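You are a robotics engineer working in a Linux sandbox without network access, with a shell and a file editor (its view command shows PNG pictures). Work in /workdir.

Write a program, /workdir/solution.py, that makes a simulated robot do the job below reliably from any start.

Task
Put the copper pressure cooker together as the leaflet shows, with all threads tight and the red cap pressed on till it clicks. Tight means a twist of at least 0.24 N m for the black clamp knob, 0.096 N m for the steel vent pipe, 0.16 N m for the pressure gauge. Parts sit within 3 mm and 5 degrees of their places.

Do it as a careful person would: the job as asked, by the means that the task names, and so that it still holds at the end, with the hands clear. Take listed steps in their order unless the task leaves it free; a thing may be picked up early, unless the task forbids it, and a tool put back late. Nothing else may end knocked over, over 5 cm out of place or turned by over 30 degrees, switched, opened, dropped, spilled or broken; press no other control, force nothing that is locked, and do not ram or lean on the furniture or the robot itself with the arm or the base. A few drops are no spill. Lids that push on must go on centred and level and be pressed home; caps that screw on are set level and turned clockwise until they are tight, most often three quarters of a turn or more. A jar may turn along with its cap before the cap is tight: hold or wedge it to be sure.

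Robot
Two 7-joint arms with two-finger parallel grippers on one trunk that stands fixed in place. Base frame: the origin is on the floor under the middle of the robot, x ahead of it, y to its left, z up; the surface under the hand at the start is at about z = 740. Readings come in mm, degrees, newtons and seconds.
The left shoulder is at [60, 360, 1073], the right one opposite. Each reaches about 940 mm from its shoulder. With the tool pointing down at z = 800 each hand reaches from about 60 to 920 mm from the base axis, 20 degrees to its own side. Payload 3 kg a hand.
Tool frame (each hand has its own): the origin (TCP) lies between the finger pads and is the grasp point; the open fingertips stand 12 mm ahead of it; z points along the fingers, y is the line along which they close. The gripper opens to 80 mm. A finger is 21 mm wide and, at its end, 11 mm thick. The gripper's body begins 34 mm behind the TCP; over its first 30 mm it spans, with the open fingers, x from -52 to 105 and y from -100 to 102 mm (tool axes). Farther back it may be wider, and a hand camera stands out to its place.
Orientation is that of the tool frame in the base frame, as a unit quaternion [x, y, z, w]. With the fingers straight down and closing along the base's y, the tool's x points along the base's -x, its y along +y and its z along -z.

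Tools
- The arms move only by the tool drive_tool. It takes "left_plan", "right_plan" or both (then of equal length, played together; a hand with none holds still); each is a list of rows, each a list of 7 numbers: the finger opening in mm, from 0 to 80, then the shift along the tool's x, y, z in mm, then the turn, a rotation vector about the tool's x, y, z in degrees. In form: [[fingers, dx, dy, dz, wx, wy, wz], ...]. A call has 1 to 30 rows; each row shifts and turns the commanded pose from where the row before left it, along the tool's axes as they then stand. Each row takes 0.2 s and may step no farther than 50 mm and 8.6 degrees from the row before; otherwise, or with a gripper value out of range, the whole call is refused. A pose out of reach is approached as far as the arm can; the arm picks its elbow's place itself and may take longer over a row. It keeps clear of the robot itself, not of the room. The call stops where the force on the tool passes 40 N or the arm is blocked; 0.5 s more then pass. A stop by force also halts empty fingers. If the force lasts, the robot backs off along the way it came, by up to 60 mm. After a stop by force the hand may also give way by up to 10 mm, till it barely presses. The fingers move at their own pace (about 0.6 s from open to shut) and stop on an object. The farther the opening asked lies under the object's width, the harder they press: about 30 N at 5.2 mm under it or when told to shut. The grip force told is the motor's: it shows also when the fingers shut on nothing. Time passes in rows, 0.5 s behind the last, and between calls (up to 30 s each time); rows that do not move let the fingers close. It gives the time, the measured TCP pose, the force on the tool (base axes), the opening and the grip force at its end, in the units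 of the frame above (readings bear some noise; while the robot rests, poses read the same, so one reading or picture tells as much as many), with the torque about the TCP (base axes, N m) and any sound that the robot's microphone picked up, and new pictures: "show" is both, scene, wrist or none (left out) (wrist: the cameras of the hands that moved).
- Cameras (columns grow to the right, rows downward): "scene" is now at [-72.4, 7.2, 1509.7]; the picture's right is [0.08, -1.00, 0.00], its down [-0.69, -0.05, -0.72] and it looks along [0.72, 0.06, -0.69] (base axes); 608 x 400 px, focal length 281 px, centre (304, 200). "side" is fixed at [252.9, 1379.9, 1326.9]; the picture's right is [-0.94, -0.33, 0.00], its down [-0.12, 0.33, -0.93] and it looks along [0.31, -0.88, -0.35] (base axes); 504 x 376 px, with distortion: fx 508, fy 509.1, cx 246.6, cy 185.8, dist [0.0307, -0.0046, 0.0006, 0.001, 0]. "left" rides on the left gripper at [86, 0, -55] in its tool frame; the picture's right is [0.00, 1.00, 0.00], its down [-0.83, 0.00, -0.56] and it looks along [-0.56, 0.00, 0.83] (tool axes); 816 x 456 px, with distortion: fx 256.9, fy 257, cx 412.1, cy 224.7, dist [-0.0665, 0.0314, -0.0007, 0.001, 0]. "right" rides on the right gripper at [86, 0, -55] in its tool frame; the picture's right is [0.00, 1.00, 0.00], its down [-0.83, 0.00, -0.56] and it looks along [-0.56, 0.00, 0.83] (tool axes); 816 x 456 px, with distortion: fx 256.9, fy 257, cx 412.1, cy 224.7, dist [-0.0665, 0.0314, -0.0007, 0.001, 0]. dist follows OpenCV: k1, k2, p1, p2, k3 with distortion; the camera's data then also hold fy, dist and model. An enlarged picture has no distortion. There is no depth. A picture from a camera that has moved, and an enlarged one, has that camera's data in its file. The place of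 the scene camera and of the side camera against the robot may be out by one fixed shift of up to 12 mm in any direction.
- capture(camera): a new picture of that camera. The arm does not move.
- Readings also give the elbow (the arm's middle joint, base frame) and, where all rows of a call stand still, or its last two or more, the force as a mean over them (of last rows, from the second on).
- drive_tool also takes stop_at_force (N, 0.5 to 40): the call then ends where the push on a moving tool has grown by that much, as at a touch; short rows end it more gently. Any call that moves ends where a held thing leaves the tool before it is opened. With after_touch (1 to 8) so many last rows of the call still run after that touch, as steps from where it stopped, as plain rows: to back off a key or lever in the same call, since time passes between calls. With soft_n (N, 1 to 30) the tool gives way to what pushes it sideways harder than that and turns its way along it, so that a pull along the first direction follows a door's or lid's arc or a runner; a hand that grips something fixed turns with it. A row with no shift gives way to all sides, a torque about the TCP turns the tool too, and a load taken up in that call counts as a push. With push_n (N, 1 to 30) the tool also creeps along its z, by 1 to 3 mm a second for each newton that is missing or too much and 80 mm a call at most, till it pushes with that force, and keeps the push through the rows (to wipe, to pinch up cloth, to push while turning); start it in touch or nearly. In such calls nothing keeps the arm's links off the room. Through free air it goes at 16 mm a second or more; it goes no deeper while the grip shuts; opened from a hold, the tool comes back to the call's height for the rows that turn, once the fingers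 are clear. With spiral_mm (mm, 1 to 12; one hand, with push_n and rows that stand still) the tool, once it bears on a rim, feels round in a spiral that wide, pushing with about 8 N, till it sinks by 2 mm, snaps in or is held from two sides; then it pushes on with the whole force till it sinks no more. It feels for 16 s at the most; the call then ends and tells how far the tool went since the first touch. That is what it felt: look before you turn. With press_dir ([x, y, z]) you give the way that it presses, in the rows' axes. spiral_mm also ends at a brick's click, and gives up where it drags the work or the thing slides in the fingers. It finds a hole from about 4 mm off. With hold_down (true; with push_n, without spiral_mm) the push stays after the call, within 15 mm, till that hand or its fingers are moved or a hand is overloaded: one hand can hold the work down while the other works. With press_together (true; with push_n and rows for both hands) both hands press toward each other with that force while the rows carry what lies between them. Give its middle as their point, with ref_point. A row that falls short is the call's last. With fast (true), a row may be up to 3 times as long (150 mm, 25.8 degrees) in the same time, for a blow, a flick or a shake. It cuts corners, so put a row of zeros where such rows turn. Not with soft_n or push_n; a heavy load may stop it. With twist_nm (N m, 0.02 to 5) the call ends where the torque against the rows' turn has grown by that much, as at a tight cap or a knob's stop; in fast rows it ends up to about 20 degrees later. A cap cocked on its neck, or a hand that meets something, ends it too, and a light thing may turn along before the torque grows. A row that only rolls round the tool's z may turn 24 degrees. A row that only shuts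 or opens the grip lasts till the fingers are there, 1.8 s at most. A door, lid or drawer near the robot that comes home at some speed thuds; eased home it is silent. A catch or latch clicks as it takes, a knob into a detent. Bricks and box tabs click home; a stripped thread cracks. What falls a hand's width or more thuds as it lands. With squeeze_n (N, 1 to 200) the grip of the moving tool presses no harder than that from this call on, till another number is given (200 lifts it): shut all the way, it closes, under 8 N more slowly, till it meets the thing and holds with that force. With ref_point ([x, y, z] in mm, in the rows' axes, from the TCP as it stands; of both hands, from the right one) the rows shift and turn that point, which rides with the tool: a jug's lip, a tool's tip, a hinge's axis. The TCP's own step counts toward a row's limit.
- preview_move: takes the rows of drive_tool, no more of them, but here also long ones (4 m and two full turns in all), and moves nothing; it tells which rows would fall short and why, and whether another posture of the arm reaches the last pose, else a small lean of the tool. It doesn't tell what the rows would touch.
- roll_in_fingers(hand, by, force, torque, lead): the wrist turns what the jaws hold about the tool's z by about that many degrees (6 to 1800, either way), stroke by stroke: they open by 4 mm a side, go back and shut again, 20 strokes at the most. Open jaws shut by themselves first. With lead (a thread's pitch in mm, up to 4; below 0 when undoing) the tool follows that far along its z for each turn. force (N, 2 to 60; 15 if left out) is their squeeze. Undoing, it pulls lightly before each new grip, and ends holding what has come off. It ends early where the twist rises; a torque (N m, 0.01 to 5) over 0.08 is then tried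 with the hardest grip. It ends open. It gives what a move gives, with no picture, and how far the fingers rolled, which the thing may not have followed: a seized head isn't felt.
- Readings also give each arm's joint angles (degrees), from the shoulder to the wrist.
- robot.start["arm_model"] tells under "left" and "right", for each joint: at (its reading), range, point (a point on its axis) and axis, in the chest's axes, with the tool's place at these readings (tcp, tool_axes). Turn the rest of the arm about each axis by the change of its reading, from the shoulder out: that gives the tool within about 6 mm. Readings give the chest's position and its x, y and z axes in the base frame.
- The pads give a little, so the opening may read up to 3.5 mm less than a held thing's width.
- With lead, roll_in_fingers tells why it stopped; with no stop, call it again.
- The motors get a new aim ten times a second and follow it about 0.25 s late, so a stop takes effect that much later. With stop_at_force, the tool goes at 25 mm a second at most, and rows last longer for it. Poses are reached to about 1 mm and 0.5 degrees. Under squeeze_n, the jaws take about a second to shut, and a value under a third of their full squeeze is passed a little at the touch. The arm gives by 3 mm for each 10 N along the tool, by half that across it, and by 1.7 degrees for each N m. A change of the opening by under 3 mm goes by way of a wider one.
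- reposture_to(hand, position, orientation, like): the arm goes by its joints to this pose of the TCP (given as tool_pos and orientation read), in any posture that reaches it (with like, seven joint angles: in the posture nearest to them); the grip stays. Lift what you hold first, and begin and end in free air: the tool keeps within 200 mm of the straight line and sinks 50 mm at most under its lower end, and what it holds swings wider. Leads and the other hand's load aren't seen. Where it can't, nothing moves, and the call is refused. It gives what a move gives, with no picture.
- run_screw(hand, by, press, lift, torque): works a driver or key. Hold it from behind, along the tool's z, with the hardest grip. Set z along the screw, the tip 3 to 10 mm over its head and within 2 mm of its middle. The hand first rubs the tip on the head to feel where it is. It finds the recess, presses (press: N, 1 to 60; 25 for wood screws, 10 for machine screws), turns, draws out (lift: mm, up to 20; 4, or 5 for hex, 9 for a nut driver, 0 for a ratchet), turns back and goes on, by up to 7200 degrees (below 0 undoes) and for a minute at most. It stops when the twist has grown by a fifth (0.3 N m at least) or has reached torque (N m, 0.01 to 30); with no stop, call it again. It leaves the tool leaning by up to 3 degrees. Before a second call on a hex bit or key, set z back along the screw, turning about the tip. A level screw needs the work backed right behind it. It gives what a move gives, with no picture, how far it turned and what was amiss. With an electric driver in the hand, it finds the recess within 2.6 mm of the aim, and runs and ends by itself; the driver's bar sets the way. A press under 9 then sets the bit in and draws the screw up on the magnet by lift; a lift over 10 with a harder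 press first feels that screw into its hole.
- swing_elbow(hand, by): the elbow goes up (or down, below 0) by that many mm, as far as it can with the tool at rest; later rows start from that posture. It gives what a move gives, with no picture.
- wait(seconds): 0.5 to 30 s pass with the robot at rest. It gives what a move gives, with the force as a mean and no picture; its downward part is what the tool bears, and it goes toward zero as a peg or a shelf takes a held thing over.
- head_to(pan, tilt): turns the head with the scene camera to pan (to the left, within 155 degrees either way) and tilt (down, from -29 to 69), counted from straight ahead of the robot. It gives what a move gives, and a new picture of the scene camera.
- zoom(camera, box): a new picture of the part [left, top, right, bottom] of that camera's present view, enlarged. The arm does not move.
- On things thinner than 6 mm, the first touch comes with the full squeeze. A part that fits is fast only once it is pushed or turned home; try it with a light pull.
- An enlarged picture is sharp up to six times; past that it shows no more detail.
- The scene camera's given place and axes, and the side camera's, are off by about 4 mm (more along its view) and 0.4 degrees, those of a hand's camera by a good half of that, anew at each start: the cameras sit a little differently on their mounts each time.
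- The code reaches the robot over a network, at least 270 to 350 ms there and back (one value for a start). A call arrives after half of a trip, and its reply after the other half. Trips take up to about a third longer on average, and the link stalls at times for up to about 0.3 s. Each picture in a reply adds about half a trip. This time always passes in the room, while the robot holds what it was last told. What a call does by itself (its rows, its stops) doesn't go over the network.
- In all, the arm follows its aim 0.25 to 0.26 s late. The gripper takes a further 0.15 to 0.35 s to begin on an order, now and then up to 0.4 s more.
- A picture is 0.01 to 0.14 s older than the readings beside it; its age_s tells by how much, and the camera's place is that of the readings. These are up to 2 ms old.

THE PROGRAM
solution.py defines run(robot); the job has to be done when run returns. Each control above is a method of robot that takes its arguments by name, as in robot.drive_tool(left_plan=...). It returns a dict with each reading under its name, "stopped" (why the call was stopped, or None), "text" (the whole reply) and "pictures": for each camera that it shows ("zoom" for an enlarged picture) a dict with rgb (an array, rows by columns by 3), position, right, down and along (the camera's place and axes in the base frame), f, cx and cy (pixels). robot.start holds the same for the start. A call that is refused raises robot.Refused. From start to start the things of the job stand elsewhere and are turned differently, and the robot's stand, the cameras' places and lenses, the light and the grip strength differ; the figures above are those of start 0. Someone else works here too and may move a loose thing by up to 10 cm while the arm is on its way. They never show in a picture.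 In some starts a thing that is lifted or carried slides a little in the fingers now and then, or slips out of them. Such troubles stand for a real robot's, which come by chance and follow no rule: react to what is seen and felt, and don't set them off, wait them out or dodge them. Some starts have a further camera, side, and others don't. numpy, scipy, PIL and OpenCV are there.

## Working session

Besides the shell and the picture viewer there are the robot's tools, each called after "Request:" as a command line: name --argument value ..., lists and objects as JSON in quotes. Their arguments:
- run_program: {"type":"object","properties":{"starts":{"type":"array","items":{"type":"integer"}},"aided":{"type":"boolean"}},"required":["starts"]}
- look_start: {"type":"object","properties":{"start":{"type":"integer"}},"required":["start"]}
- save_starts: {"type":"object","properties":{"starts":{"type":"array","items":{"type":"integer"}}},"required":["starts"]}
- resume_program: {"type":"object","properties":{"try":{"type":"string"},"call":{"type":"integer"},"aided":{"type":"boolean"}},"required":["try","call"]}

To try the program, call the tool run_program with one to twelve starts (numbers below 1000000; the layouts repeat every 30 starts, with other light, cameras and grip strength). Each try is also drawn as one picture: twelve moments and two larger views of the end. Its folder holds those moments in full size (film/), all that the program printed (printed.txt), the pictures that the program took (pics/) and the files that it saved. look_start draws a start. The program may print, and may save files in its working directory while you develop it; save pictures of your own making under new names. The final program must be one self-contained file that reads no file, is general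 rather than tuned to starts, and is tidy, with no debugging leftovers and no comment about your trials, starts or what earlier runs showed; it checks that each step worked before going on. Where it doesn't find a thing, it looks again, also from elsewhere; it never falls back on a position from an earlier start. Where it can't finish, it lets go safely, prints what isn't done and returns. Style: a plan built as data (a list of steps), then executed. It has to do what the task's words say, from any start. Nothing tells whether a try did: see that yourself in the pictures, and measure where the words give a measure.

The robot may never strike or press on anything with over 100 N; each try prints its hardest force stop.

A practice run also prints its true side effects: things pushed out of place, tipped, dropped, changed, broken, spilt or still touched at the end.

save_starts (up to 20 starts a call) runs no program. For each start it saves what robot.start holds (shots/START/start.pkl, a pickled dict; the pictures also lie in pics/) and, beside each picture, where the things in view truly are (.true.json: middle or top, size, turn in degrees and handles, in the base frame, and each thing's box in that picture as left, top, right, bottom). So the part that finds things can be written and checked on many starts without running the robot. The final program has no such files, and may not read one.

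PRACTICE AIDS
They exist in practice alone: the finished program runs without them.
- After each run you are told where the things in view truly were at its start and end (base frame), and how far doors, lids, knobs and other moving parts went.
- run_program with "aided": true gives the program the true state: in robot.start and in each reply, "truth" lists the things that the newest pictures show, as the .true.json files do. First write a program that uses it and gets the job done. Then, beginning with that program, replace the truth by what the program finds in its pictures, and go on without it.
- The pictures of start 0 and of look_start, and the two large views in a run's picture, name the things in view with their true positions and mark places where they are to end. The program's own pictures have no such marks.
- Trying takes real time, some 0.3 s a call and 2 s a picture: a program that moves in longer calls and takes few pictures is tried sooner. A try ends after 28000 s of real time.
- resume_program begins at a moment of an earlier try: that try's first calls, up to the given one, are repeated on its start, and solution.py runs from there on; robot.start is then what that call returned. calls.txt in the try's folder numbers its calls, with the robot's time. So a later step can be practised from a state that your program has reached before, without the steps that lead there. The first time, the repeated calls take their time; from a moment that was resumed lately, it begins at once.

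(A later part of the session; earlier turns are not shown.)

```bash
cd /workdir; cat src/d_arm.py src/e_camera.py src/f_parts.py
```

```text
# ---------------------------------------------------------------------------------------------
# Arms
# ---------------------------------------------------------------------------------------------

OPEN, SHUT = 80.0, 0.0
ROWS_PER_CALL = 30
GIVE = 0.3
FULL_SQUEEZE = 200


class Kinematics:
    """The joint model of one arm, for many poses at a time."""

    def __init__(self, model, chest):
        self.rest = np.array(model["at"], float)
        self.axes = unit(model["axis"]) @ chest[:3, :3].T
        self.points = carry(chest, model["point"])
        self.screws = np.array([np.block([[np.cross(np.eye(3), axis), np.cross(point, axis)[:, None]], [np.zeros(4)]])
                                for axis, point in zip(self.axes, self.points)])
        self.tool = chest @ frame(np.array(model["tool_axes"]).T, model["tcp"])
        self.limits = np.array(model["range"], float)
        self.shoulder = self.points[0]
        self.sense = np.sign(self.axes[0][2])

    def forward(self, joints):
        """Tool poses, and the axes and places of the joints."""
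        change = np.radians(joints - self.rest)[..., None, None]
        poses = np.eye(4) + np.sin(change) * self.screws + (1 - np.cos(change)) * (self.screws @ self.screws)
        for joint in range(1, 7):
            poses[:, joint] = poses[:, joint - 1] @ poses[:, joint]
        axes, points = (np.einsum("njab,jb->nja", poses[..., :3, :3], vectors) for vectors in (self.axes, self.points))
        return poses[:, -1] @ self.tool, axes, points + place_of(poses)

    def solve(self, poses):
        """Elbow-up joint angles for these poses, and by how many degrees each stays within range."""
        poses = np.reshape(poses, (-1, 4, 4))
        out = heading(place_of(poses) - 200 * axis_of(poses) - self.shoulder)
        joints = np.tile([0.0, 35, 0, 95, 0, 50, 0], (len(poses), 1))
        joints[:, 0] = self.sense * out
        middle = self.limits[6].mean()
        joints[:, 6] = middle + wrap(self.sense * (out - self.twist(poses)) - middle)
        for _ in range(25):
            now, axes, points = self.forward(joints)
            miss = np.concatenate([(place_of(poses) - place_of(now)) / 200,
                                   np.radians(turn_of(poses @ inverse(now))),
                                   -0.02 * np.radians(joints[:, 2:3])], axis=1)
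            jacobian = np.zeros((len(poses), 7, 7))
            jacobian[:, :3] = np.cross(axes, place_of(now)[:, None] - points).transpose(0, 2, 1) / 200
            jacobian[:, 3:6] = axes.transpose(0, 2, 1)
            jacobian[:, 6, 2] = 0.02
            normal = jacobian.transpose(0, 2, 1) @ jacobian + 2e-3 * np.eye(7)
            step = np.degrees(np.linalg.solve(normal, jacobian.transpose(0, 2, 1) @ miss[..., None])[..., 0])
            joints += step * np.minimum(1, 20 / np.abs(step).max(axis=1, keepdims=True).clip(1e-9))
            joints[:, 3] = np.maximum(joints[:, 3], 30)
            if np.abs(step).max() < 0.05:
                break
        joints[:, 6] = middle + wrap(joints[:, 6] - middle)
        slack = np.minimum(joints - self.limits[:, 0], self.limits[:, 1] - joints)
        slack[:, 3] = np.minimum(slack[:, 3], joints[:, 3] - 33)
        slack[:, 2], slack[:, 4], slack[:, 6] = 55 - np.abs(joints[:, 2]), 90 - np.abs(joints[:, 4]), slack[:, 6] - 15
        reached = np.abs(miss[:, :6]).max(axis=1) < 0.005
        return joints, np.where(reached, slack.min(axis=1), -90.0)

    @staticmethod
    def twist(poses):
        """The yaw of a hand once its lean is taken out."""
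        quaternion = Rotation.from_matrix((poses @ FINGERS_DOWN)[..., :3, :3]).as_quat()
        return wrap(2 * np.degrees(np.arctan2(quaternion[..., 2], quaternion[..., 3])))


class Link:
    """The robot's controls, with its newest readings and the sounds heard so far."""

    def __init__(self, robot):
        self.robot, self.readings, self.sounds = robot, dict(robot.start), []

    def call(self, control, **arguments):
        try:
            reply = getattr(self.robot, control)(**arguments)
        except self.robot.Refused as refusal:
            raise Trouble(f"{control} was refused: {refusal}") from None
        self.readings.update({key: value for key, value in reply.items() if key != "pictures"})
        self.sounds += [word for line in reply["text"].splitlines() if line.startswith("heard") for word in re.findall("[a-z]+", line)[1:]]
        return reply


class Arm:
    """One arm with its gripper."""

    def __init__(self, link, name):
        self.link, self.name = link, name
        start = link.readings
        chest = frame(np.array(start["chest axes"]).T, start["chest position"])
        self.kinematics = Kinematics(start["arm_model"][name], chest)
        self.side = np.sign(self.kinematics.shoulder[1])
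        self.opening = OPEN
        self.aim = self.pose

    def reading(self, what):
        return np.array(self.link.readings[f"{self.name}_{what}"], float)

    @property
    def pose(self):
        return frame(Rotation.from_quat(self.reading("orientation")).as_matrix(), self.reading("tool_pos"))

    @property
    def width(self):
        return float(self.reading("grip_width"))

    @property
    def force(self):
        return self.reading("ft_force")

    @property
    def down(self):
        """Straight down, in the tool's axes."""
        return [float(v) for v in -self.aim[2, :3]]

    def torque_about(self, point):
        """The torque against a clockwise turn about the upright through a point."""
        return (self.reading("wrist_torque") + np.cross(place_of(self.pose) - point, self.force) / 1000)[2]

    def slack(self, poses):
        return self.kinematics.solve(poses)[1]

    def within_reach(self, poses):
        """The poses, with those that are too far out drawn in toward the shoulder."""
        poses = np.array(poses)
        inward = unit((self.kinematics.shoulder - place_of(poses)) * [1, 1, 0])
        short = flat_distance(place_of(poses), self.kinematics.shoulder) > 600
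        for _ in range(30):
            if short.any():
                short[short] = self.slack(poses[short]) < 1
                poses[short, :3, 3] += 6 * inward[short]
        return list(poses)

    def command(self, control, **arguments):
        """A control that moves the arm by itself."""
        reply = self.link.call(control, hand=self.name, **arguments)
        self.aim = self.pose
        return reply

    def follow(self, way, **options):
        """Drives along a way of poses and finger openings, one row each, and gives the last reply."""
        for first in range(0, len(way), ROWS_PER_CALL):
            rows = []
            for item in way[first:first + ROWS_PER_CALL]:
                pose, self.opening = (self.aim, item) if np.isscalar(item) else (item, self.opening)
                step = inverse(self.aim) @ pose
                rows.append([round(float(v), 4) for v in (self.opening, *place_of(step), *turn_of(step))])
                self.aim = pose
            reply = self.link.call("drive_tool", **{f"{self.name}_plan": rows}, **options)
            gap, spin = place_of(self.pose) - place_of(self.aim), turn_of(self.pose @ inverse(self.aim))
            if reply["stopped"] or "push_n" in options or np.linalg.norm(gap) > 5 or np.linalg.norm(spin) > 2:
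                self.aim = shift(-GIVE * (self.force @ axis_of(self.pose)) * axis_of(self.pose)) @ self.pose
            elif np.linalg.norm(self.force) < 2.5:
                self.aim = shift(gap / 3) @ turn(spin / 3, place_of(self.aim)) @ self.aim
            if "out of reach" in reply["text"]:
                self.aim = self.pose
                raise Trouble(f"the {self.name} hand fell short of its aim")
            if reply["stopped"]:
                break
        return reply

    def line(self, target, step=35.0, start=None):
        """Poses along the straight way to the target."""
        start = self.aim if start is None else start
        way, spin = place_of(target) - place_of(start), turn_of(target @ inverse(start))
        return [shift(way * t) @ turn(spin * t, place_of(start)) @ start
                for t in steps_up_to(1, max(np.linalg.norm(way) / step, np.linalg.norm(spin) / 8))]

    def arc(self, start, target, step=40.0):
        """Poses along a straight way on which the hand turns round the side that its last joint allows."""
        kinematics = self.kinematics
        ends = np.array([start, target])
        joints, _ = kinematics.solve(ends)
        twists = kinematics.twist(ends)
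        expected = kinematics.sense * (np.diff(joints[:, 0]) - np.diff(joints[:, 6]))[0]
        spin = expected + wrap(twists[1] - twists[0] - expected)
        leans = [turn_of(swing(-Z, axis_of(end))) for end in ends]
        way = place_of(target) - place_of(start)
        angle = np.hypot(spin, np.linalg.norm(leans[1] - leans[0])) + 0.2 * np.linalg.norm(leans[1] - leans[0])
        return [shift(place_of(start) + way * t) @ turn(leans[0] * (1 - t) + leans[1] * t)
                @ turn(Z * (twists[0] + spin * t)) @ FINGERS_DOWN for t in steps_up_to(1, max(np.linalg.norm(way) / step, angle / 7.5))]

    def move(self, target, step=35.0, **options):
        return self.follow(self.line(target, step) + [target], **options)

    def hold_still(self, rows=2, **options):
        return self.follow([self.aim] * rows, **options)

    def settle(self, target, within=0.6):
        """Nudges the aim till the hand reads as being at the target."""
        for _ in range(5):
            way, spin = place_of(target) - place_of(self.pose), turn_of(target @ inverse(self.pose))
            way, spin = way * (np.abs(way) > within), spin * (np.abs(spin) > 0.5)
            if not way.any() and not spin.any():
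                break
            aim = shift(way) @ turn(spin, place_of(self.aim)) @ self.aim
            if self.follow(self.line(aim, 4) + [aim], stop_at_force=8)["stopped"]:
                break

    def set_fingers(self, opening, **options):
        return self.follow([min(opening, OPEN), self.aim], **options)

    def wind(self, angle, about, **options):
        """Turns the hand clockwise about the upright through a point."""
        if tilt_of(self.aim) > 178 and flat_distance(place_of(self.pose), about) < 1.5:
            way = [self.aim @ turn(Z * done) for done in steps_up_to(angle, abs(angle) / 23.9)]
        else:
            way = [turn(-Z * done, about) @ self.aim for done in steps_up_to(angle, abs(angle) / 8)]
        if self.follow(way + way[-1:], **options)["stopped"]:
            raise Trouble(f"the {self.name} hand was stopped in a turn")

    def lower(self, depth, step=1.0, force=4.0):
        """Goes straight down and tells whether it touched something on the way."""
        return bool(self.move(raised(self.aim, -depth), step, stop_at_force=force)["stopped"])


# ---------------------------------------------------------------------------------------------
# The hand and its camera
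# ---------------------------------------------------------------------------------------------

TOLD_MOUNT = frame(Rotation.from_euler("xyz", [-34.2, 0, 90], degrees=True).as_matrix(), [85.6, 0, -54.4])
PAD_EDGES = np.array([[(9.31, 9.09, -4.5), (9.31, 9.09, 8.5)], [(8.0, 7.77, -5.92), (-8.0, 7.77, -5.92)],
                      [(-8.78, 0.7, -5.15), (-8.84, 6.0, -5.27)], [(5.8, 1.0, 12.17), (5.89, 7.3, 12.28)],
                      [(9.36, 13.89, -4.5), (9.29, 13.78, 8.5)]])
PAD_MIDDLE = 3.7
PALM = block((-21, 21), (-102, 102), (-100, -33))
HAND_POINTS = np.concatenate([
    block((-36, 46), (-104, 104), (-100, -32.5)).surface(8), block((-53, -29), (-17, 17), (-85, -43)).surface(8), cylinder(50, -240, -100).surface(16),
    carry(turn(X * 90), Prism([(20, -100), (90, -84), (108, -69), (89, -46), (72, -60), (20, -88)], -17, 17).surface(8))])
NARROWEST_ZOOM = 136


def finger_blocks(width):
    steps = [((0.0, 13.6), (-5.0, 12.5)), ((7.5, 19.0), (-13.0, -5.0)), ((11.0, 25.0), (-33.0, -13.0))]
    return [block((-9.3, 9.3), side * (width / 2 + np.array(ys)), zs) for side in (1, -1) for ys, zs in steps]


@functools.lru_cache(32)
def finger_points(width):
    return Shape(*finger_blocks(width)).surface(4.5)


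def pad_outline(pose):
    """Points and directions of the sharp edges of the open fingers."""
    ends = np.concatenate([(PAD_EDGES + Y * OPEN / 2) * [1, side, 1] for side in (1, -1)])
    along = np.linspace(0, 1, 12)[:, None, None]
    points = ends[:, 0] * (1 - along) + ends[:, 1] * along
    directions = np.broadcast_to(unit(ends[:, 1] - ends[:, 0]), points.shape)
    return carry(pose, points.reshape(-1, 3)), directions.reshape(-1, 3) @ pose[:3, :3].T


class Camera:
    """The camera on one hand."""

    def __init__(self, arm):
        self.arm, self.mount, self.biases = arm, TOLD_MOUNT, []
        self.lens = arm.link.readings["pictures"][arm.name]
        self.picture_size = np.array(self.lens["rgb"].shape[1::-1])

    def picture(self, box=None):
        if box is None:
            return self.arm.link.call("capture", camera=self.arm.name)["pictures"][self.arm.name]
        return self.arm.link.call("zoom", camera=self.arm.name, box=box)["pictures"]["zoom"]

    def view_from(self, tool):
        """What the camera would frame with the hand at that pose."""
        return View(self.lens, tool @ self.mount, tool=tool)

    def box_round(self, points, tool):
        pixels = self.view_from(tool).project(points).clip(0, self.picture_size)
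        shape = self.picture_size / self.picture_size[0]
        size = shape * np.clip((np.ptp(pixels, axis=0) / shape).max() + 6, NARROWEST_ZOOM, self.picture_size[0])
        corner = ((pixels.min(axis=0) + pixels.max(axis=0) - size) / 2).clip(0, self.picture_size - size)
        return [int(v) for v in (*corner, *(corner + size))]

    def look(self, points=None):
        """A new view, enlarged round the points if there are any."""
        arm = self.arm
        picture = self.picture(None if points is None else self.box_round(points, arm.pose))
        axes = Rotation.from_matrix(np.array([picture["right"], picture["down"], picture["along"]]).T)
        told = frame(axes.as_matrix(), picture["position"]) @ inverse(TOLD_MOUNT)
        bias = np.r_[place_of(arm.pose) - place_of(told), turn_of(arm.pose @ inverse(told))]
        if not self.biases or np.abs(bias - self.biases[-1]).max() > 0.02:
            self.biases.append(bias)
        bias = np.median(self.biases, axis=0)
        tool = shift(bias[:3]) @ turn(bias[3:], place_of(told)) @ told
        hand = Shape(*finger_blocks(arm.width), PALM)
        return View(picture, tool @ self.mount, tool, [(hand, tool)])

    def calibrate(self):
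        """Finds how the camera sits on its mount from the edges of the open fingers; tells whether it could."""
        here = np.eye(4)
        points, directions = pad_outline(here)
        margin = lattice(*[(-7, 7)] * 3)
        both = View(self.picture(self.box_round((points[:, None] + margin).reshape(-1, 3), here)), self.mount)
        offsets = lattice(spread(8, 0.8), spread(8, 0.8), spread(15, 1.5)) @ self.mount[:3, :3].T
        seeming = shift(offsets[both.match(points, directions, offsets, 1.0).argmax()])
        points = carry(seeming, points)
        views = [View(self.picture(self.box_round(points[side * points[:, 1] > 0], here)), self.mount) for side in (1, -1)]

        def outline(view, pose):
            edge, way = pad_outline(pose)
            return edge[view.frames(edge)], way[view.frames(edge)]

        seeming, support = align(outline, views, seeming, place_of(self.mount), (5, 5, 5, 0.1, 0.1, 0.3), reaches_from(1.5))
        if support > 0.5:
            self.mount = inverse(seeming) @ self.mount
        return support > 0.5


# ---------------------------------------------------------------------------------------------
# The parts. Each has its origin in the middle of its foot; the pot's handles and the lid's ears lie along x.
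# ---------------------------------------------------------------------------------------------

STUDS = [(-110.0, 0.0), (110.0, 0.0)]
PIPE_POST, CAP_POST, GAUGE_POST = (-43.45, -30.45), (43.45, -30.45), (0.0, 53.0)
TURN_STEP = 15
GRIP_GAP = 4.5
SMALL_LEANS = (0, 8, -8, 16, -16, 25, -25, 35, -35)
ALL_LEANS = (*SMALL_LEANS, *range(45, 170, 10), *range(-45, -170, -10), 180)


def hexagon(radius, at):
    return toward(np.arange(30.0, 390, 60))[:, :2] * radius + at


def post(radius, bottom, top, at):
    return Lathe([(0, bottom), (radius, bottom), (radius, top - 1), (radius - 1, top), (0, top)], at=at)


def lobes():
    angles = np.arange(0.0, 360, 10)
    return toward(angles)[:, :2] * (16.6 - 1.28 * np.cos(np.radians(6 * angles)))[:, None]


POT = Shape(
    Lathe([(0, 0), (76, 0), (77.7, 1), (77.7, 86), (90.5, 86), (90.5, 93.75), (87.4, 93.75), (87.4, 89.7),
           (76.25, 89.7), (76.25, 6.1), (74, 4), (0, 4)], creases=(5, 6, 7, 8, 9)),
    *[block((0.71 * x, 1.14 * x), (-23.3, 23.3), (73.4, 83.9), creases=False) for x, _ in STUDS],
    *[post(3.97, 83, 120, at) for at in STUDS])
TRIVET = Shape(block((-66.9, 66.9), (-1.5, 1.5), (0, 15.6)), block((-1.5, 1.5), (-66.9, 66.9), (0, 15.5)))
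INSERT = Shape(Lathe([(0, 0), (70.9, 0), (71.7, 36), (70.1, 36), (69.3, 4.8), (3.95, 3), (3.95, 49), (9.85, 49),
                      (9.85, 61.3), (0, 61.3)], creases=(3, 4, 8)))
RING = Shape(Lathe([(76.4, 0), (85.5, 0), (85.5, 9.8), (76.4, 9.8)], creases=(2, 3)))
LID = Shape(
    Lathe([(0, 0), (74, 0), (74, 6.9), (89.1, 6.9), (89.1, 10.7), (76.9, 10.7), (71.4, 17), (50, 18), (0, 18)], (4, 5)),
    Lathe([(0, 17), (13.8, 17), (13.8, 20.8), (6.75, 20.8), (6.75, 34.2), (12.7, 34.2), (15.7, 36.6), (15.7, 45.3),
           (13.3, 48.8), (0, 48.8)]),
    *[Lathe([(4.9, 7), (14.65, 7), (14.65, 10.6), (4.9, 10.6)], (2, 3), at) for at in STUDS],
    Prism(hexagon(7.8, PIPE_POST), 16, 19.35), post(2.55, 17, 27.9, PIPE_POST),
    Prism(hexagon(8.9, GAUGE_POST), 16, 19.45), post(4.7, 17, 28.7, GAUGE_POST),
    cylinder(10.9, 16, 19.5, CAP_POST, creases=(2,)), post(5.95, 17, 27.3, CAP_POST),
    unseen=[block((0.78 * x, 0.93 * x), (-12, 12), (6.6, 11.1)) for x, _ in STUDS])
KNOB = Shape(Prism(lobes(), 9.5, 17, creases=False),
             Lathe([(4.2, 0), (9.6, 0), (9.6, 10.5), (9.8, 11.5), (9.8, 18.55), (4.2, 18.55)], creases=(0, 1, 4, 5)))
PIPE = Shape(Lathe([(0, 0), (9.9, 0), (9.9, 11.2), (3.55, 11.2), (3.55, 30), (2.45, 31.85), (0, 31.85)], (1, 2, 3)))
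CAP = Shape(Lathe([(0, 0), (10.3, 0), (10.3, 13.25), (6.1, 15.2), (0, 16)], creases=(1, 2)))
GAUGE = Shape(Lathe([(0, 0), (9.3, 0), (9.3, 9.9), (5.7, 12.45), (5.7, 33.55), (18.95, 33.55), (18.95, 45.05),
                     (16.85, 45.9), (0, 45.9)], creases=(1, 2, 3, 5, 6, 7)))
WEIGHT = Shape(Lathe([(0, 13.8), (4, 13.8), (5.3, 0), (13.2, 0), (13.2, 14.5), (13.2, 20.4), (5.7, 22.7), (5.7, 25.15),
                      (0, 25.6)], creases=(2, 3, 4, 5, 6, 7)))
BOARD = Shape(block((-155, 155), (-26, 26), (0, 7.6)), *[cylinder(2.25, 7, 13.3, (x, 0)) for x in range(-125, 150, 50)])
LEAFLET = Shape(block((0, 6), (-208, 208), (0, 4)), unseen=[block((6, 120), (-208, 208), (0, 300))])
SMALL_THING = Shape(cylinder(24, 0, 46))

RED, BRASS, BLUE, BLACK, STEEL = (4.35, 1.8, 0.35), (4.4, 0.6, 1.7), (4.7, -0.9, -0.6), (4.1, 0.1, 0.2), (4.8, 0.1, 0.2)
TONE_SCATTER = (0.5, 0.5, 0.6)


@dataclass(eq=False)
class Grip:
    """A pose of the hand in a part's frame, the width between the pads, and how little it is liked."""
    pose: np.ndarray
    width: float
    cost: float

    @property
    def opening(self):
        return self.width + 2 * GRIP_GAP if self.width else SHUT


def grips(places, width, yaws=(0,), leans=SMALL_LEANS, shallows=(0,), cost=0.0):
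    """Grips with the pads at one of the places, the first of which is the best, or held back by one of the shallows."""
    return [Grip(hand_pose(place, yaw, lean) @ shift(0, 0, -PAD_MIDDLE - shallow), width, cost + rank + min(abs(lean), 90) / 8 + shallow / 4)
            for rank, place in enumerate(places) for yaw in yaws for lean in leans for shallow in shallows]


def fingertips_over(place):
    """Poses of the shut hand with the lowest edge of its fingertips at a place."""
    return [Grip(hand_pose(place, 0, lean) @ shift(-8.8 * np.sign(lean), 0, -12.5), SHUT, abs(lean) / 2) for lean in SMALL_LEANS]


@dataclass(eq=False)
class Part:
    """A thing on the table.

    It looks the same after each turn by its period. A large one is searched for by its edges at one
    level; a small one may also lie on its side, at one of the given tilts. Its marks have its tone.
    Once mounted, it has a seat on another part, its base, and may have been turned down a thread.
    """
    name: str
    shape: Shape
    period: float
    grips: list = ()
    level: float = None
    lying: tuple = ()
    tone: tuple = None
    marks: np.ndarray = None
    pose: np.ndarray = None
    base: "Part" = None
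    seat: "Seat" = None
    turned: float = 0.0

    def __post_init__(self):
        self.points = self.shape.surface(np.clip(self.shape.size / 40, 2.5, 12))
        self.marks = self.points if self.marks is None else self.marks
        self.round = self.period < 90
        self.turns = np.array([turn(Z * angle) for angle in np.arange(0, 360, TURN_STEP if self.round else self.period)])
        self.radius = flat_distance(self.points, 0).max()

    @property
    def middle(self):
        return carry(self.pose, self.shape.middle)

    @property
    def root(self):
        return self.base.root if self.base else self

    def resting(self, place, tilt=0.0, yaw=0.0):
        """The pose with its middle over a place and its lowest point at that height."""
        pose = turn(Z * yaw) @ turn(Y * tilt)
        foot = carry(pose, self.shape.middle * Z) * [1, 1, 0] + Z * carry(pose, self.points)[:, 2].min()
        return shift(place - foot) @ pose

    def motion(self, start, goal):
        """The least motion that takes it from one pose to another, or to one that is just as good."""
        here, there = carry(start, self.shape.middle * Z), carry(goal, self.shape.middle * Z)
        motion = shift(there - here) @ swing(axis_of(start), axis_of(goal), here)
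        spin = 0.0 if self.round else wrap(heading((inverse(goal) @ motion @ start)[:3, 0]), self.period)
        return turn(-spin * axis_of(goal), there) @ motion


@dataclass
class Thread:
    """Pitch, the turn down to the seat, the least torque, and the torque that 1 N of squeeze passes on."""
    pitch: float
    turn: float
    torque: float
    friction: float


@dataclass
class Seat:
    """The place of a part's foot in the frame of its base.

    Coming down, the foot may first meet the base at the entry height. Merely set on, it rests at the
    rest height. Where the hand can't follow it down, it is let go from no more than the drop.
    """
    base: str
    place: tuple
    entry: float
    rest: float = None
    drop: float = 0.0
    thread: Thread = None

    def pose(self, base, height=None):
        return base.pose @ shift(*self.place[:2], self.place[2] if height is None else height)


def kit():
    """The things on the table, by name."""

    def round_grips(heights, width):
        return grips(np.outer(heights, Z), width, leans=ALL_LEANS, shallows=(0, 4.5))

    collar = toward(np.arange(0.0, 360, 20)) * 8.5 + [*CAP_POST, 19.5]
    parts = [
        Part("pot", POT, 180, level=89),
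        Part("ring", RING, TURN_STEP, grips([(0, 81, 12.5)], 9, yaws=(0, 180)), level=9.8, tone=BLUE),
        Part("lid", LID, 360, grips([(0, 0, 41)], 31.4, range(0, 360, TURN_STEP)), level=12, tone=RED, marks=collar),
        Part("insert", INSERT, TURN_STEP, grips([(0, 0, 55)], 19.7), level=36, tone=STEEL),
        Part("trivet", TRIVET, 90, grips([(0, 0, 19.5)], 24, yaws=(45,), leans=(0,))
             + grips([(16, 0, 19.5), (-16, 0, 19.5)], 3.5, cost=2), level=15.6),
        Part("board", BOARD, 180, level=7.6),
        Part("leaflet", LEAFLET, 360, level=2),
        *[Part(name, KNOB, 60, round_grips((16, 13, 9), 35.8), lying=(90, 49), tone=BLACK) for name in ("first knob", "second knob")],
        Part("vent pipe", PIPE, TURN_STEP, round_grips((11, 6), 19.8), lying=(90, 108), tone=STEEL),
        Part("cap", CAP, TURN_STEP, round_grips((11.5, 7), 20.6), lying=(90,), tone=RED),
        Part("gauge", GAUGE, TURN_STEP, round_grips((39.5, 36.5), 37.9) + round_grips((6,), 18.6), lying=(74, 90), tone=STEEL),
        Part("weight", WEIGHT, TURN_STEP, round_grips((14, 10), 26.4), lying=(90,), tone=BRASS)]
    return {part.name: part for part in parts}
```

```bash
cd /workdir; cat src/g_cell.py src/h_plan_view.py src/i_scout.py
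```

```text
# ---------------------------------------------------------------------------------------------
# The work place: what stands where, and ways for the hands that keep clear of it
# ---------------------------------------------------------------------------------------------

TABLE = 740.0
LEAST_SLACK, LEAST_ROOM, TRAVEL_ROOM = 3.0, 1.0, 20.0


class Cell:
    """The two hands and the things on the table. One hand works at a time, and may hold a part."""

    def __init__(self, robot):
        self.link = Link(robot)
        self.arms = [Arm(self.link, name) for name in ("left", "right")]
        self.cameras = {arm: Camera(arm) for arm in self.arms}
        self.parts = kit()
        self.table_top = self.arm = self.load = self.hold = None

    def standing_parts(self, but=()):
        return [part for part in self.parts.values() if part.pose is not None and part not in (*but, self.load)]

    def scenery(self, but=()):
        """Shapes and poses of all that may hide something."""
        return [(part.shape, part.pose) for part in self.standing_parts(but)]

    def relocate(self, part, pose):
        """Notes a part's new pose. All that is assembled with it has slid along."""
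        slide = standing(place_of(pose) * [1, 1, 0]) @ standing(-place_of(part.pose) * [1, 1, 0])
        if part.period > 90:
            slide = turn(Z * turn_of(pose @ inverse(part.pose))[2], place_of(pose)) @ slide
        for other in self.standing_parts([part]):
            if other.root is part.root:
                other.pose = slide @ other.pose
        part.pose = pose

    @contextlib.contextmanager
    def supposing(self, part, pose):
        """Lets a part count as being at another pose for a while."""
        actual, part.pose = part.pose, pose
        yield
        part.pose = actual

    def room(self, poses, points, but=(), within=8.0):
        """For each pose, how near the points that it carries come to the table or to a part."""
        poses = np.reshape(poses, (-1, 4, 4))
        if len(poses) > 60:
            return np.concatenate([self.room(poses[i:i + 60], points, but, within) for i in range(0, len(poses), 60)])
        cloud = carry(poses, points)
        least = np.minimum(cloud[..., 2].min(axis=1) - TABLE, within)
        reach = flat_distance(cloud, place_of(poses)[:, None]).max() + within
        for part in self.standing_parts(but):
            if flat_distance(place_of(poses), part.middle).min() > reach + part.shape.size / 2:
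                continue
            corners = carry(part.pose, lattice(*part.shape.box.T))
            near = cloud[..., 2] < corners[:, 2].max() + within
            near[near] = ((cloud[near] > corners.min(axis=0) - within) & (cloud[near] < corners.max(axis=0) + within)).all(-1)
            if near.any():
                np.minimum.at(least, np.nonzero(near)[0], part.shape.distance(carry(inverse(part.pose), cloud[near]), within))
        return least

    def bulk(self, arm):
        """Points of a hand and of what it holds, in the tool's frame."""
        points = [HAND_POINTS, finger_points(max(arm.width, arm.opening))]
        if self.load and arm is self.arm:
            points.append(carry(self.hold, self.load.points))
        return np.concatenate(points)

    def travel(self, arm, target):
        """Goes to the target, no lower on the way than is needed to clear all things."""
        target = arm.within_reach([target])[0]
        straight, bulk = np.array([arm.aim, *arm.arc(arm.aim, target)]), self.bulk(arm)
        for level in straight[:, 2, 3].min() + np.arange(0, 300, 12):
            way = straight.copy()
            way[:, 2, 3] = np.maximum(way[:, 2, 3], level)
            if self.room(way, bulk, within=TRAVEL_ROOM).min() >= TRAVEL_ROOM:
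                break
        rows = []
        for pose in [*arm.within_reach(way), target]:
            rows += arm.line(pose, 45 if rows and pose is not target else 25, rows[-1] if rows else None)
        if arm.follow(rows + [target])["stopped"]:
            raise Trouble(f"the {arm.name} hand was stopped on its way")

    def park(self, arm):
        home = hand_pose((430, arm.side * 520, TABLE + 280))
        if np.linalg.norm(place_of(inverse(home) @ arm.aim)) > 10:
            self.travel(arm, home)

    def use(self, arm):
        """Parks the other hand, and opens this one with its elbow up."""
        for other in self.arms:
            if other is not arm:
                self.park(other)
        self.arm, arm.opening = arm, OPEN
        if abs(arm.reading("joint angles")[2]) > 22:
            arm.command("swing_elbow", by=150)

    def pose_costs(self, arm, poses, opening):
        """How awkward each of these hand poses is to come down to; infinite where it can't be done."""
        costs = np.where((tilt_of(poses) > 100) & (np.abs(poses[:, 2, 1]) < 0.4), 0.0, np.inf)
        points = np.concatenate([HAND_POINTS, finger_points(opening)])
        costs[(poses[:, 2] @ np.c_[points, np.ones(len(points))].T).min(axis=1) < TABLE + LEAST_ROOM] = np.inf
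        fine = np.isfinite(costs)
        if fine.any():
            joints, slack = arm.kinematics.solve(np.concatenate([poses[fine], raised(poses[fine], 70)]))
            slack = slack.reshape(2, -1).min(axis=0)
            costs[fine] = (np.where(slack >= LEAST_SLACK, (14 - slack).clip(0) / 4, np.inf)
                           + np.abs(joints[:len(slack), 6] - arm.kinematics.limits[6].mean()) / 200)
        for height in (0, 15, 35, 60):
            fine = np.isfinite(costs)
            if fine.any():
                room = self.room(raised(poses[fine], height), points)
                costs[fine] += np.where(room >= LEAST_ROOM, (4 - room).clip(0) / 3, np.inf)
        return costs

    def viewpoints(self, part, count=2):
        """An arm, and poses of its hand from which the camera sees a part from different sides."""
        yaws, leans, heights = lattice(np.arange(-180, 180, 30), (0, 15, 35), (95, 150)).T
        points = carry(part.pose, part.points[::max(len(part.points) // 40, 1)])
        poses = np.array([hand_pose(part.middle + Z * (height + part.shape.size / 10) - toward(yaw) * (20 + 1.5 * lean), yaw, lean)
                          for yaw, lean, height in zip(yaws, leans, heights)])
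        awkwardness = leans / 15 + heights / 50
        awkwardness[self.room(poses, np.r_[HAND_POINTS, finger_points(OPEN)], within=TRAVEL_ROOM) < TRAVEL_ROOM] = np.inf
        for i in np.flatnonzero(np.isfinite(awkwardness)):
            awkwardness[i] += 10 * np.mean(~self.cameras[self.arms[0]].view_from(poses[i]).sees(points, self.scenery([part])))
        best = (np.inf, None, [])
        for arm in self.arms:
            slack = arm.slack(np.concatenate([poses, raised(poses, 50)])).reshape(2, -1).min(axis=0)
            costs = awkwardness + np.where(slack >= LEAST_SLACK, (14 - slack).clip(0) / 4, np.inf)
            costs += np.abs(wrap(yaws - arm.kinematics.twist(arm.aim))) / 300
            total, chosen = 3.0 * (arm is not self.arm), []
            for _ in range(count):
                i = costs.argmin()
                total, chosen = total + costs[i], chosen + [poses[i]]
                costs = costs + (75 - np.abs(wrap(yaws - yaws[i]))).clip(0) / 10
            best = min(best, (total, arm, chosen), key=lambda option: option[0])
        if best[1] is None:
            raise Trouble(f"no hand can get a look at the {part.name}")
        return best[1:]


# ---------------------------------------------------------------------------------------------
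# The table from above
# ---------------------------------------------------------------------------------------------

CELL = 2.5


class PlanView:
    """A map of the table top, put together from several views."""

    def __init__(self, views):
        xs, ys = np.arange(440, 1100, CELL), np.arange(-740, 800, CELL)
        self.views, self.cells = views, lattice(xs, ys, [TABLE]).reshape(len(xs), len(ys), 3)

    def layers(self, heights, others=()):
        """For each view, its tones at these heights over the cells, and how much each counts."""
        points = self.cells + np.multiply.outer(heights, Z)
        for view in self.views:
            distance = np.linalg.norm(points - view.eye, axis=-1)
            seen = distance < 560
            seen[seen] = view.sees(points[seen] + 0.3 * Z, others)
            weight = ndimage.binary_erosion(seen, np.ones((3, 3))) * (300 / distance) ** 4
            yield view.sample(view.tones(0.8), points), weight.astype(np.float32)

    @staticmethod
    def blend(layers):
        total, weights = 0.0, 0.0
        for values, weight in layers:
            total, weights = total + values * weight[..., None], weights + weight[..., None]
        return total / (weights + 0.02)

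    def peaks(self, scores, least, apart):
        """The cells with the highest scores, the best first and no two of them near each other."""
        scores = scores.copy()
        while scores.max() > least:
            cell = np.unravel_index(scores.argmax(), scores.shape)
            yield cell
            scores[flat_distance(self.cells, self.cells[cell]) < apart] = least

    def guesses(self, part, allowed):
        """Upright poses at which the edges of a large part suit the map, the best first."""
        grain = self.blend((grain_of(cv2.GaussianBlur(tones, (0, 0), 0.7), 1.3), weight)
                           for tones, weight in self.layers(part.level))
        points, directions, _ = part.shape.outline(np.array([1.0, 1.0, 3000.0]), CELL,
                                                   lambda edge: np.abs(edge[:, 2] - part.level) < 7)
        half = int(flat_distance(points, 0).max() / CELL) + 2
        yaws = [0] if part.period == TURN_STEP else spread(min(part.period, 180) / 2, 200 / half)
        best, best_yaw = np.zeros(allowed.shape), np.zeros(allowed.shape)
        for yaw in yaws:
            template = np.zeros((2 * half + 1, 2 * half + 1, 2), np.float32)
            row, column = np.round(carry(turn(Z * yaw), points)[:, :2] / CELL + half).astype(int).T
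            np.add.at(template, (row, column), toward(2 * (heading(directions) + yaw))[:, :2] * [1, -1] / len(points))
            scores = sum(cv2.filter2D(grain[..., i], -1, template[..., i], borderType=cv2.BORDER_CONSTANT) for i in (0, 1))
            best, best_yaw = np.maximum(best, scores), np.where(scores > best, yaw, best_yaw)
        return [standing(self.cells[cell], best_yaw[cell]) for cell in itertools.islice(self.peaks(best * allowed, 0.2, 40), 4)]

    def ground(self, pot, board, scenery):
        """The outline of the table top, and the places on it where something small stands out."""
        beyond = np.full(self.cells.shape[:2], np.inf)
        if board.pose is not None:
            beyond = (np.abs(carry(inverse(board.pose), self.cells)) - BOARD.box[1])[..., :2].max(axis=-1)
        on_board = beyond < 0
        heights = 0.5 + board.level * on_board
        near_pot = np.abs(self.cells[..., 0] - pot.pose[0, 3]) < 170
        layers = []
        for tones, weight in self.layers(heights, scenery):
            detail = tones - cv2.GaussianBlur(tones, (0, 0), 1.0)
            for surface, sure in ((on_board, on_board), (~on_board, ~on_board & near_pot)):
                sample = tones[sure & (weight > 0)]
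                if len(sample) > 300:
                    tones[surface] -= np.median(sample, axis=0)
                else:
                    weight[surface] = 0
            weight[np.abs(beyond) < 4] = 0
            contrasts = [np.linalg.norm(tones / np.float32([0.8, 0.3, 0.3]), axis=-1),
                         np.linalg.norm(detail, axis=-1) / 0.12, np.ones_like(weight)]
            layers.append((np.stack(contrasts, axis=-1).clip(0, 1), weight))
        foreign, crisp, seen = np.moveaxis(self.blend(layers), -1, 0)
        regions, _ = ndimage.label(ndimage.binary_erosion((foreign < 0.65 * seen) & (seen > 0.7), iterations=2))
        top = regions == np.bincount(regions[regions > 0]).argmax()
        corners = cv2.boxPoints(cv2.minAreaRect(self.cells[ndimage.binary_dilation(top, iterations=2)][:, :2].astype(np.float32)))
        table_top = Prism(corners, TABLE - 1, TABLE + 200)
        inside = polygon_distance(table_top.corners, self.cells[..., :2].reshape(-1, 2)).reshape(seen.shape) < -5
        foreign, crisp, seen = (cv2.GaussianBlur(layer * inside, (0, 0), 2.4) for layer in (foreign, crisp, seen))
        scores = np.sqrt(foreign * crisp) / seen.clip(0.8)
        return table_top, [self.cells[cell] + Z * board.level * on_board[cell]
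                           for cell in itertools.islice(self.peaks(scores, 0.3, 22), 30)]


# ---------------------------------------------------------------------------------------------
# Finding the parts and keeping track of them
# ---------------------------------------------------------------------------------------------

SWEEPS = (((620, 330, 0, -12), (760, 330, 0, 0), (740, 110, 0, 0), (620, 110, 0, -12)),
          ((600, 420, 15, -12), (760, 390, 30, 0), (760, 170, -25, 0), (600, 170, -15, -12)))
SLIDING, LOOSE = (3, 3, 0.6, 0.3, 0.3, 3), (3, 3, 2, 6, 6, 10)
LEAST_SUPPORT, LEAST_MERIT = 0.35, 0.55


def tone_error(part, pose, views, others=()):
    """How far the tone at a part's marks is from its own, in units of the usual scatter."""
    if part.tone is None:
        return 0.0
    marks, samples = carry(pose, part.marks), []
    for view in views:
        seen = view.sees(marks + 0.5 * unit(view.eye - marks), [(part.shape, pose), *others])
        if seen.any():
            samples.append(view.sample(view.tones(1), marks[seen]))
    if not samples:
        return np.inf
    return float(np.linalg.norm((np.median(np.concatenate(samples), axis=0) - part.tone) / TONE_SCATTER))


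def spins_of(part, pose):
    """The poses that a small part may have taken unnoticed, by turning about its axis."""
    return [pose @ turn(Z * angle) for angle in np.arange(0, part.period if part.lying else 1, TURN_STEP)]


class Scout:
    """Looks for the parts with the hand cameras."""

    def __init__(self, cell):
        self.cell, self.surveys = cell, 0

    def calibrate(self):
        """Calibrates each camera, at another place if its fingers don't stand out at the first."""
        for arm in self.cell.arms:
            self.cell.use(arm)
            for place, yaw in (((620, 400), 0), ((700, 250), 40), ((560, 520), -40)):
                self.cell.travel(arm, hand_pose((place[0], arm.side * place[1], TABLE + 260), yaw))
                if self.cell.cameras[arm].calibrate():
                    break
            else:
                raise Trouble(f"the {arm.name} camera does not make out its fingers")

    def look(self, points=None):
        cell = self.cell
        view = cell.cameras[cell.arm].look(points)
        if cell.load:
            view.blinds.append((cell.load.shape, view.tool @ cell.hold))
        return view

    def look_at(self, part):
        """A view of a part with a margin round it."""
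        return self.look(carry(part.pose, part.points[::3] + 8 * unit(part.points[::3] - part.shape.middle)))

    def look_round(self, part, also_wide=False):
        """Views of a part from two sides."""
        arm, poses = self.cell.viewpoints(part)
        self.cell.use(arm)
        views = []
        for pose in poses:
            self.cell.travel(arm, pose)
            views += [self.look_at(part), self.look()] if also_wide else [self.look_at(part)]
        return views

    def survey(self):
        """Looks over the whole table, from other places each time, till all parts are found."""
        cell = self.cell
        if not self.surveys:
            self.calibrate()
        for _ in range(3):
            views = []
            for arm in sorted(cell.arms, key=lambda arm: arm is not cell.arm):
                cell.use(arm)
                for x, y, yaw, lean in SWEEPS[self.surveys % len(SWEEPS)]:
                    cell.travel(arm, hand_pose((x, 40 + arm.side * y, TABLE + 260), arm.side * yaw, lean))
                    views.append(self.look())
            self.surveys += 1
            plan = PlanView(views)
            for part in cell.parts.values():
                if part.level and not part.base and (part.name == "pot" or cell.parts["pot"].pose is not None):
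                    self.find_large(part, plan)
            if cell.parts["pot"].pose is not None:
                self.find_small(plan)
            missing = [part.name for part in cell.parts.values() if part.pose is None and (part.grips or part.name == "pot")]
            if not missing:
                return
        raise Trouble(f"not found: {', '.join(missing)}")

    def find_large(self, part, plan):
        """Confirms a large part at the pose where it was seen last, or else searches the map for it."""
        cell, others = self.cell, self.cell.scenery([part])

        def confirm(guesses, leeway):
            views = sorted(plan.views, key=lambda view: np.linalg.norm(view.eye - place_of(guesses[0])))[:4]
            fits = [fit(part.shape, guess, views, leeway, 5, others) for guess in guesses]
            fits = [(support, pose) for pose, support in fits
                    if support > (LEAST_SUPPORT if part.name != "leaflet" else 0.2) and tone_error(part, pose, views, others) < 2.2]
            return max(fits, key=lambda item: item[0])[1] if fits else None

        pose = None if part.pose is None else confirm([part.pose], SLIDING)
        if pose is None:
            allowed = np.ones(plan.cells.shape[:2], bool)
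            for other in cell.standing_parts([part]):
                if other.level and other.root is not part:
                    allowed &= flat_distance(plan.cells, place_of(other.pose)) > 60
            if part.name == "leaflet":
                behind = plan.cells - place_of(cell.parts["pot"].pose)
                allowed &= (behind[..., 0] > 150) & (np.abs(behind[..., 1]) < 250)
            for guess in plan.guesses(part, allowed):
                flipped = guess @ turn(Z * 180)
                pose = confirm({"lid": [guess, flipped], "pot": [guess if guess[0, 1] > 0 else flipped]}.get(part.name, [guess]), SLIDING)
                if pose is not None:
                    break
        if pose is None or part.pose is None:
            if not any(other.base is part for other in cell.parts.values()):
                part.pose = pose
        else:
            cell.relocate(part, pose)

    def find_small(self, plan):
        """Takes a close look at whatever stands out on the table, till no small part is missing."""
        cell = self.cell
        loose = [part for part in cell.parts.values() if part.lying and not part.base]
        cell.table_top, places = plan.ground(cell.parts["pot"], cell.parts["board"], cell.scenery(loose))
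        for part in loose:
            if part.pose is not None and part.middle[2] < TABLE + 50 and not any(flat_distance(p, part.middle) < 10 for p in places[:10]):
                part.pose = None
        for place in places:
            known = [part for part in loose if part.pose is not None]
            if len(known) < len(loose) and all(flat_distance(place, part.middle) > part.shape.size / 3 + 8 for part in known):
                self.identify(place, [part for part in loose if part.pose is None])

    def identify(self, place, suspects):
        """Tells which of the small parts is at a place, if any, and how it rests there."""
        cell = self.cell
        try:
            views = self.look_round(Part("thing", SMALL_THING, 360, pose=shift(place)))
        except Trouble:
            return
        others, board = cell.scenery(), cell.parts["board"]
        by_board = board.pose is not None and BOARD.distance(carry(inverse(board.pose), [place]), 25)[0] < 20
        levels = np.array([0, board.level]) + TABLE - place[2] if by_board and place[2] < TABLE + 10 else [0]
        offsets = lattice(spread(14, 2), spread(14, 2), levels)

        def rated(part, guess, offsets=lattice(*[spread(2, 1)] * 3)):
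            pose, support = locate(part.shape, spins_of(part, guess), views, offsets, LOOSE, others)
            return support + part.shape.size / 400 - 0.3 * max(tone_error(part, pose, views, others) - 1, 0), part, pose

        options = [(0.0, None, None)]
        for part in {part.shape: part for part in reversed(suspects)}.values():
            rests = [(0, 0), (180, 0), *itertools.product([25], range(0, 360, 45)), *itertools.product(part.lying, range(0, 360, 24))]
            guesses = [part.resting(place, *rest) for rest in rests]
            guesses += [pose for guess in guesses[:2] for pose in spins_of(part, guess)[1:]]
            options += [rated(part, guess) for guess in best_matches(part.shape, guesses, views, offsets, others)[:3]
                        if tone_error(part, guess, views, others) < 2.5]
        merit, part, pose = max(options, key=lambda option: option[0])
        if part:
            reverse = rated(part, pose @ turn(Y * 180, part.shape.middle), np.outer(spread(8, 1), axis_of(pose)))
            merit, part, pose = reverse if reverse[0] > merit else (merit, part, pose)
        if merit > LEAST_MERIT:
            part.pose = levelled(pose) if tilt_of(pose) < 3 else pose

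    def track(self, part, views, leeway=None, least=LEAST_SUPPORT):
        """The pose of a part that should be near its known one. The newest view must bear it out."""
        others = self.cell.scenery([part])
        leeway = leeway or (SLIDING if tilt_of(part.pose) < 2 else LOOSE)
        offsets = lattice(spread(8, 2), spread(8, 2), spread(leeway[2] * 2 // 2 * 2, 2))
        pose, support = locate(part.shape, spins_of(part, part.pose), views, offsets, leeway, others)
        if min(support, fit(part.shape, pose, views[-1:], [0.05] * 6, 0.7, others)[1] * 1.4) < least:
            raise Trouble(f"the {part.name} is not where it was")
        return pose

    def check_hold(self):
        """Measures how the load sits in the fingers."""
        cell, part = self.cell, self.cell.load
        camera = cell.cameras[cell.arm]
        view = camera.look(carry(cell.arm.pose @ cell.hold, part.points[::3] + 6 * unit(part.points[::3] - part.shape.middle)))
        view = view.seen_from_tool()
        guesses = [turn(Y * angle, Z * PAD_MIDDLE) @ hold for angle in (0, -7, 7, -14, 14, -22, 22) for hold in spins_of(part, cell.hold)]
        hold, support = locate(part.shape, guesses, [view], lattice(spread(10, 2), [0], spread(10, 2)), (1.5, 0.7, 1.5, 1.5, 3, 3))
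        if support < LEAST_SUPPORT:
            raise Trouble(f"the {part.name} is not in the fingers as it should be")
        cell.hold = hold
```

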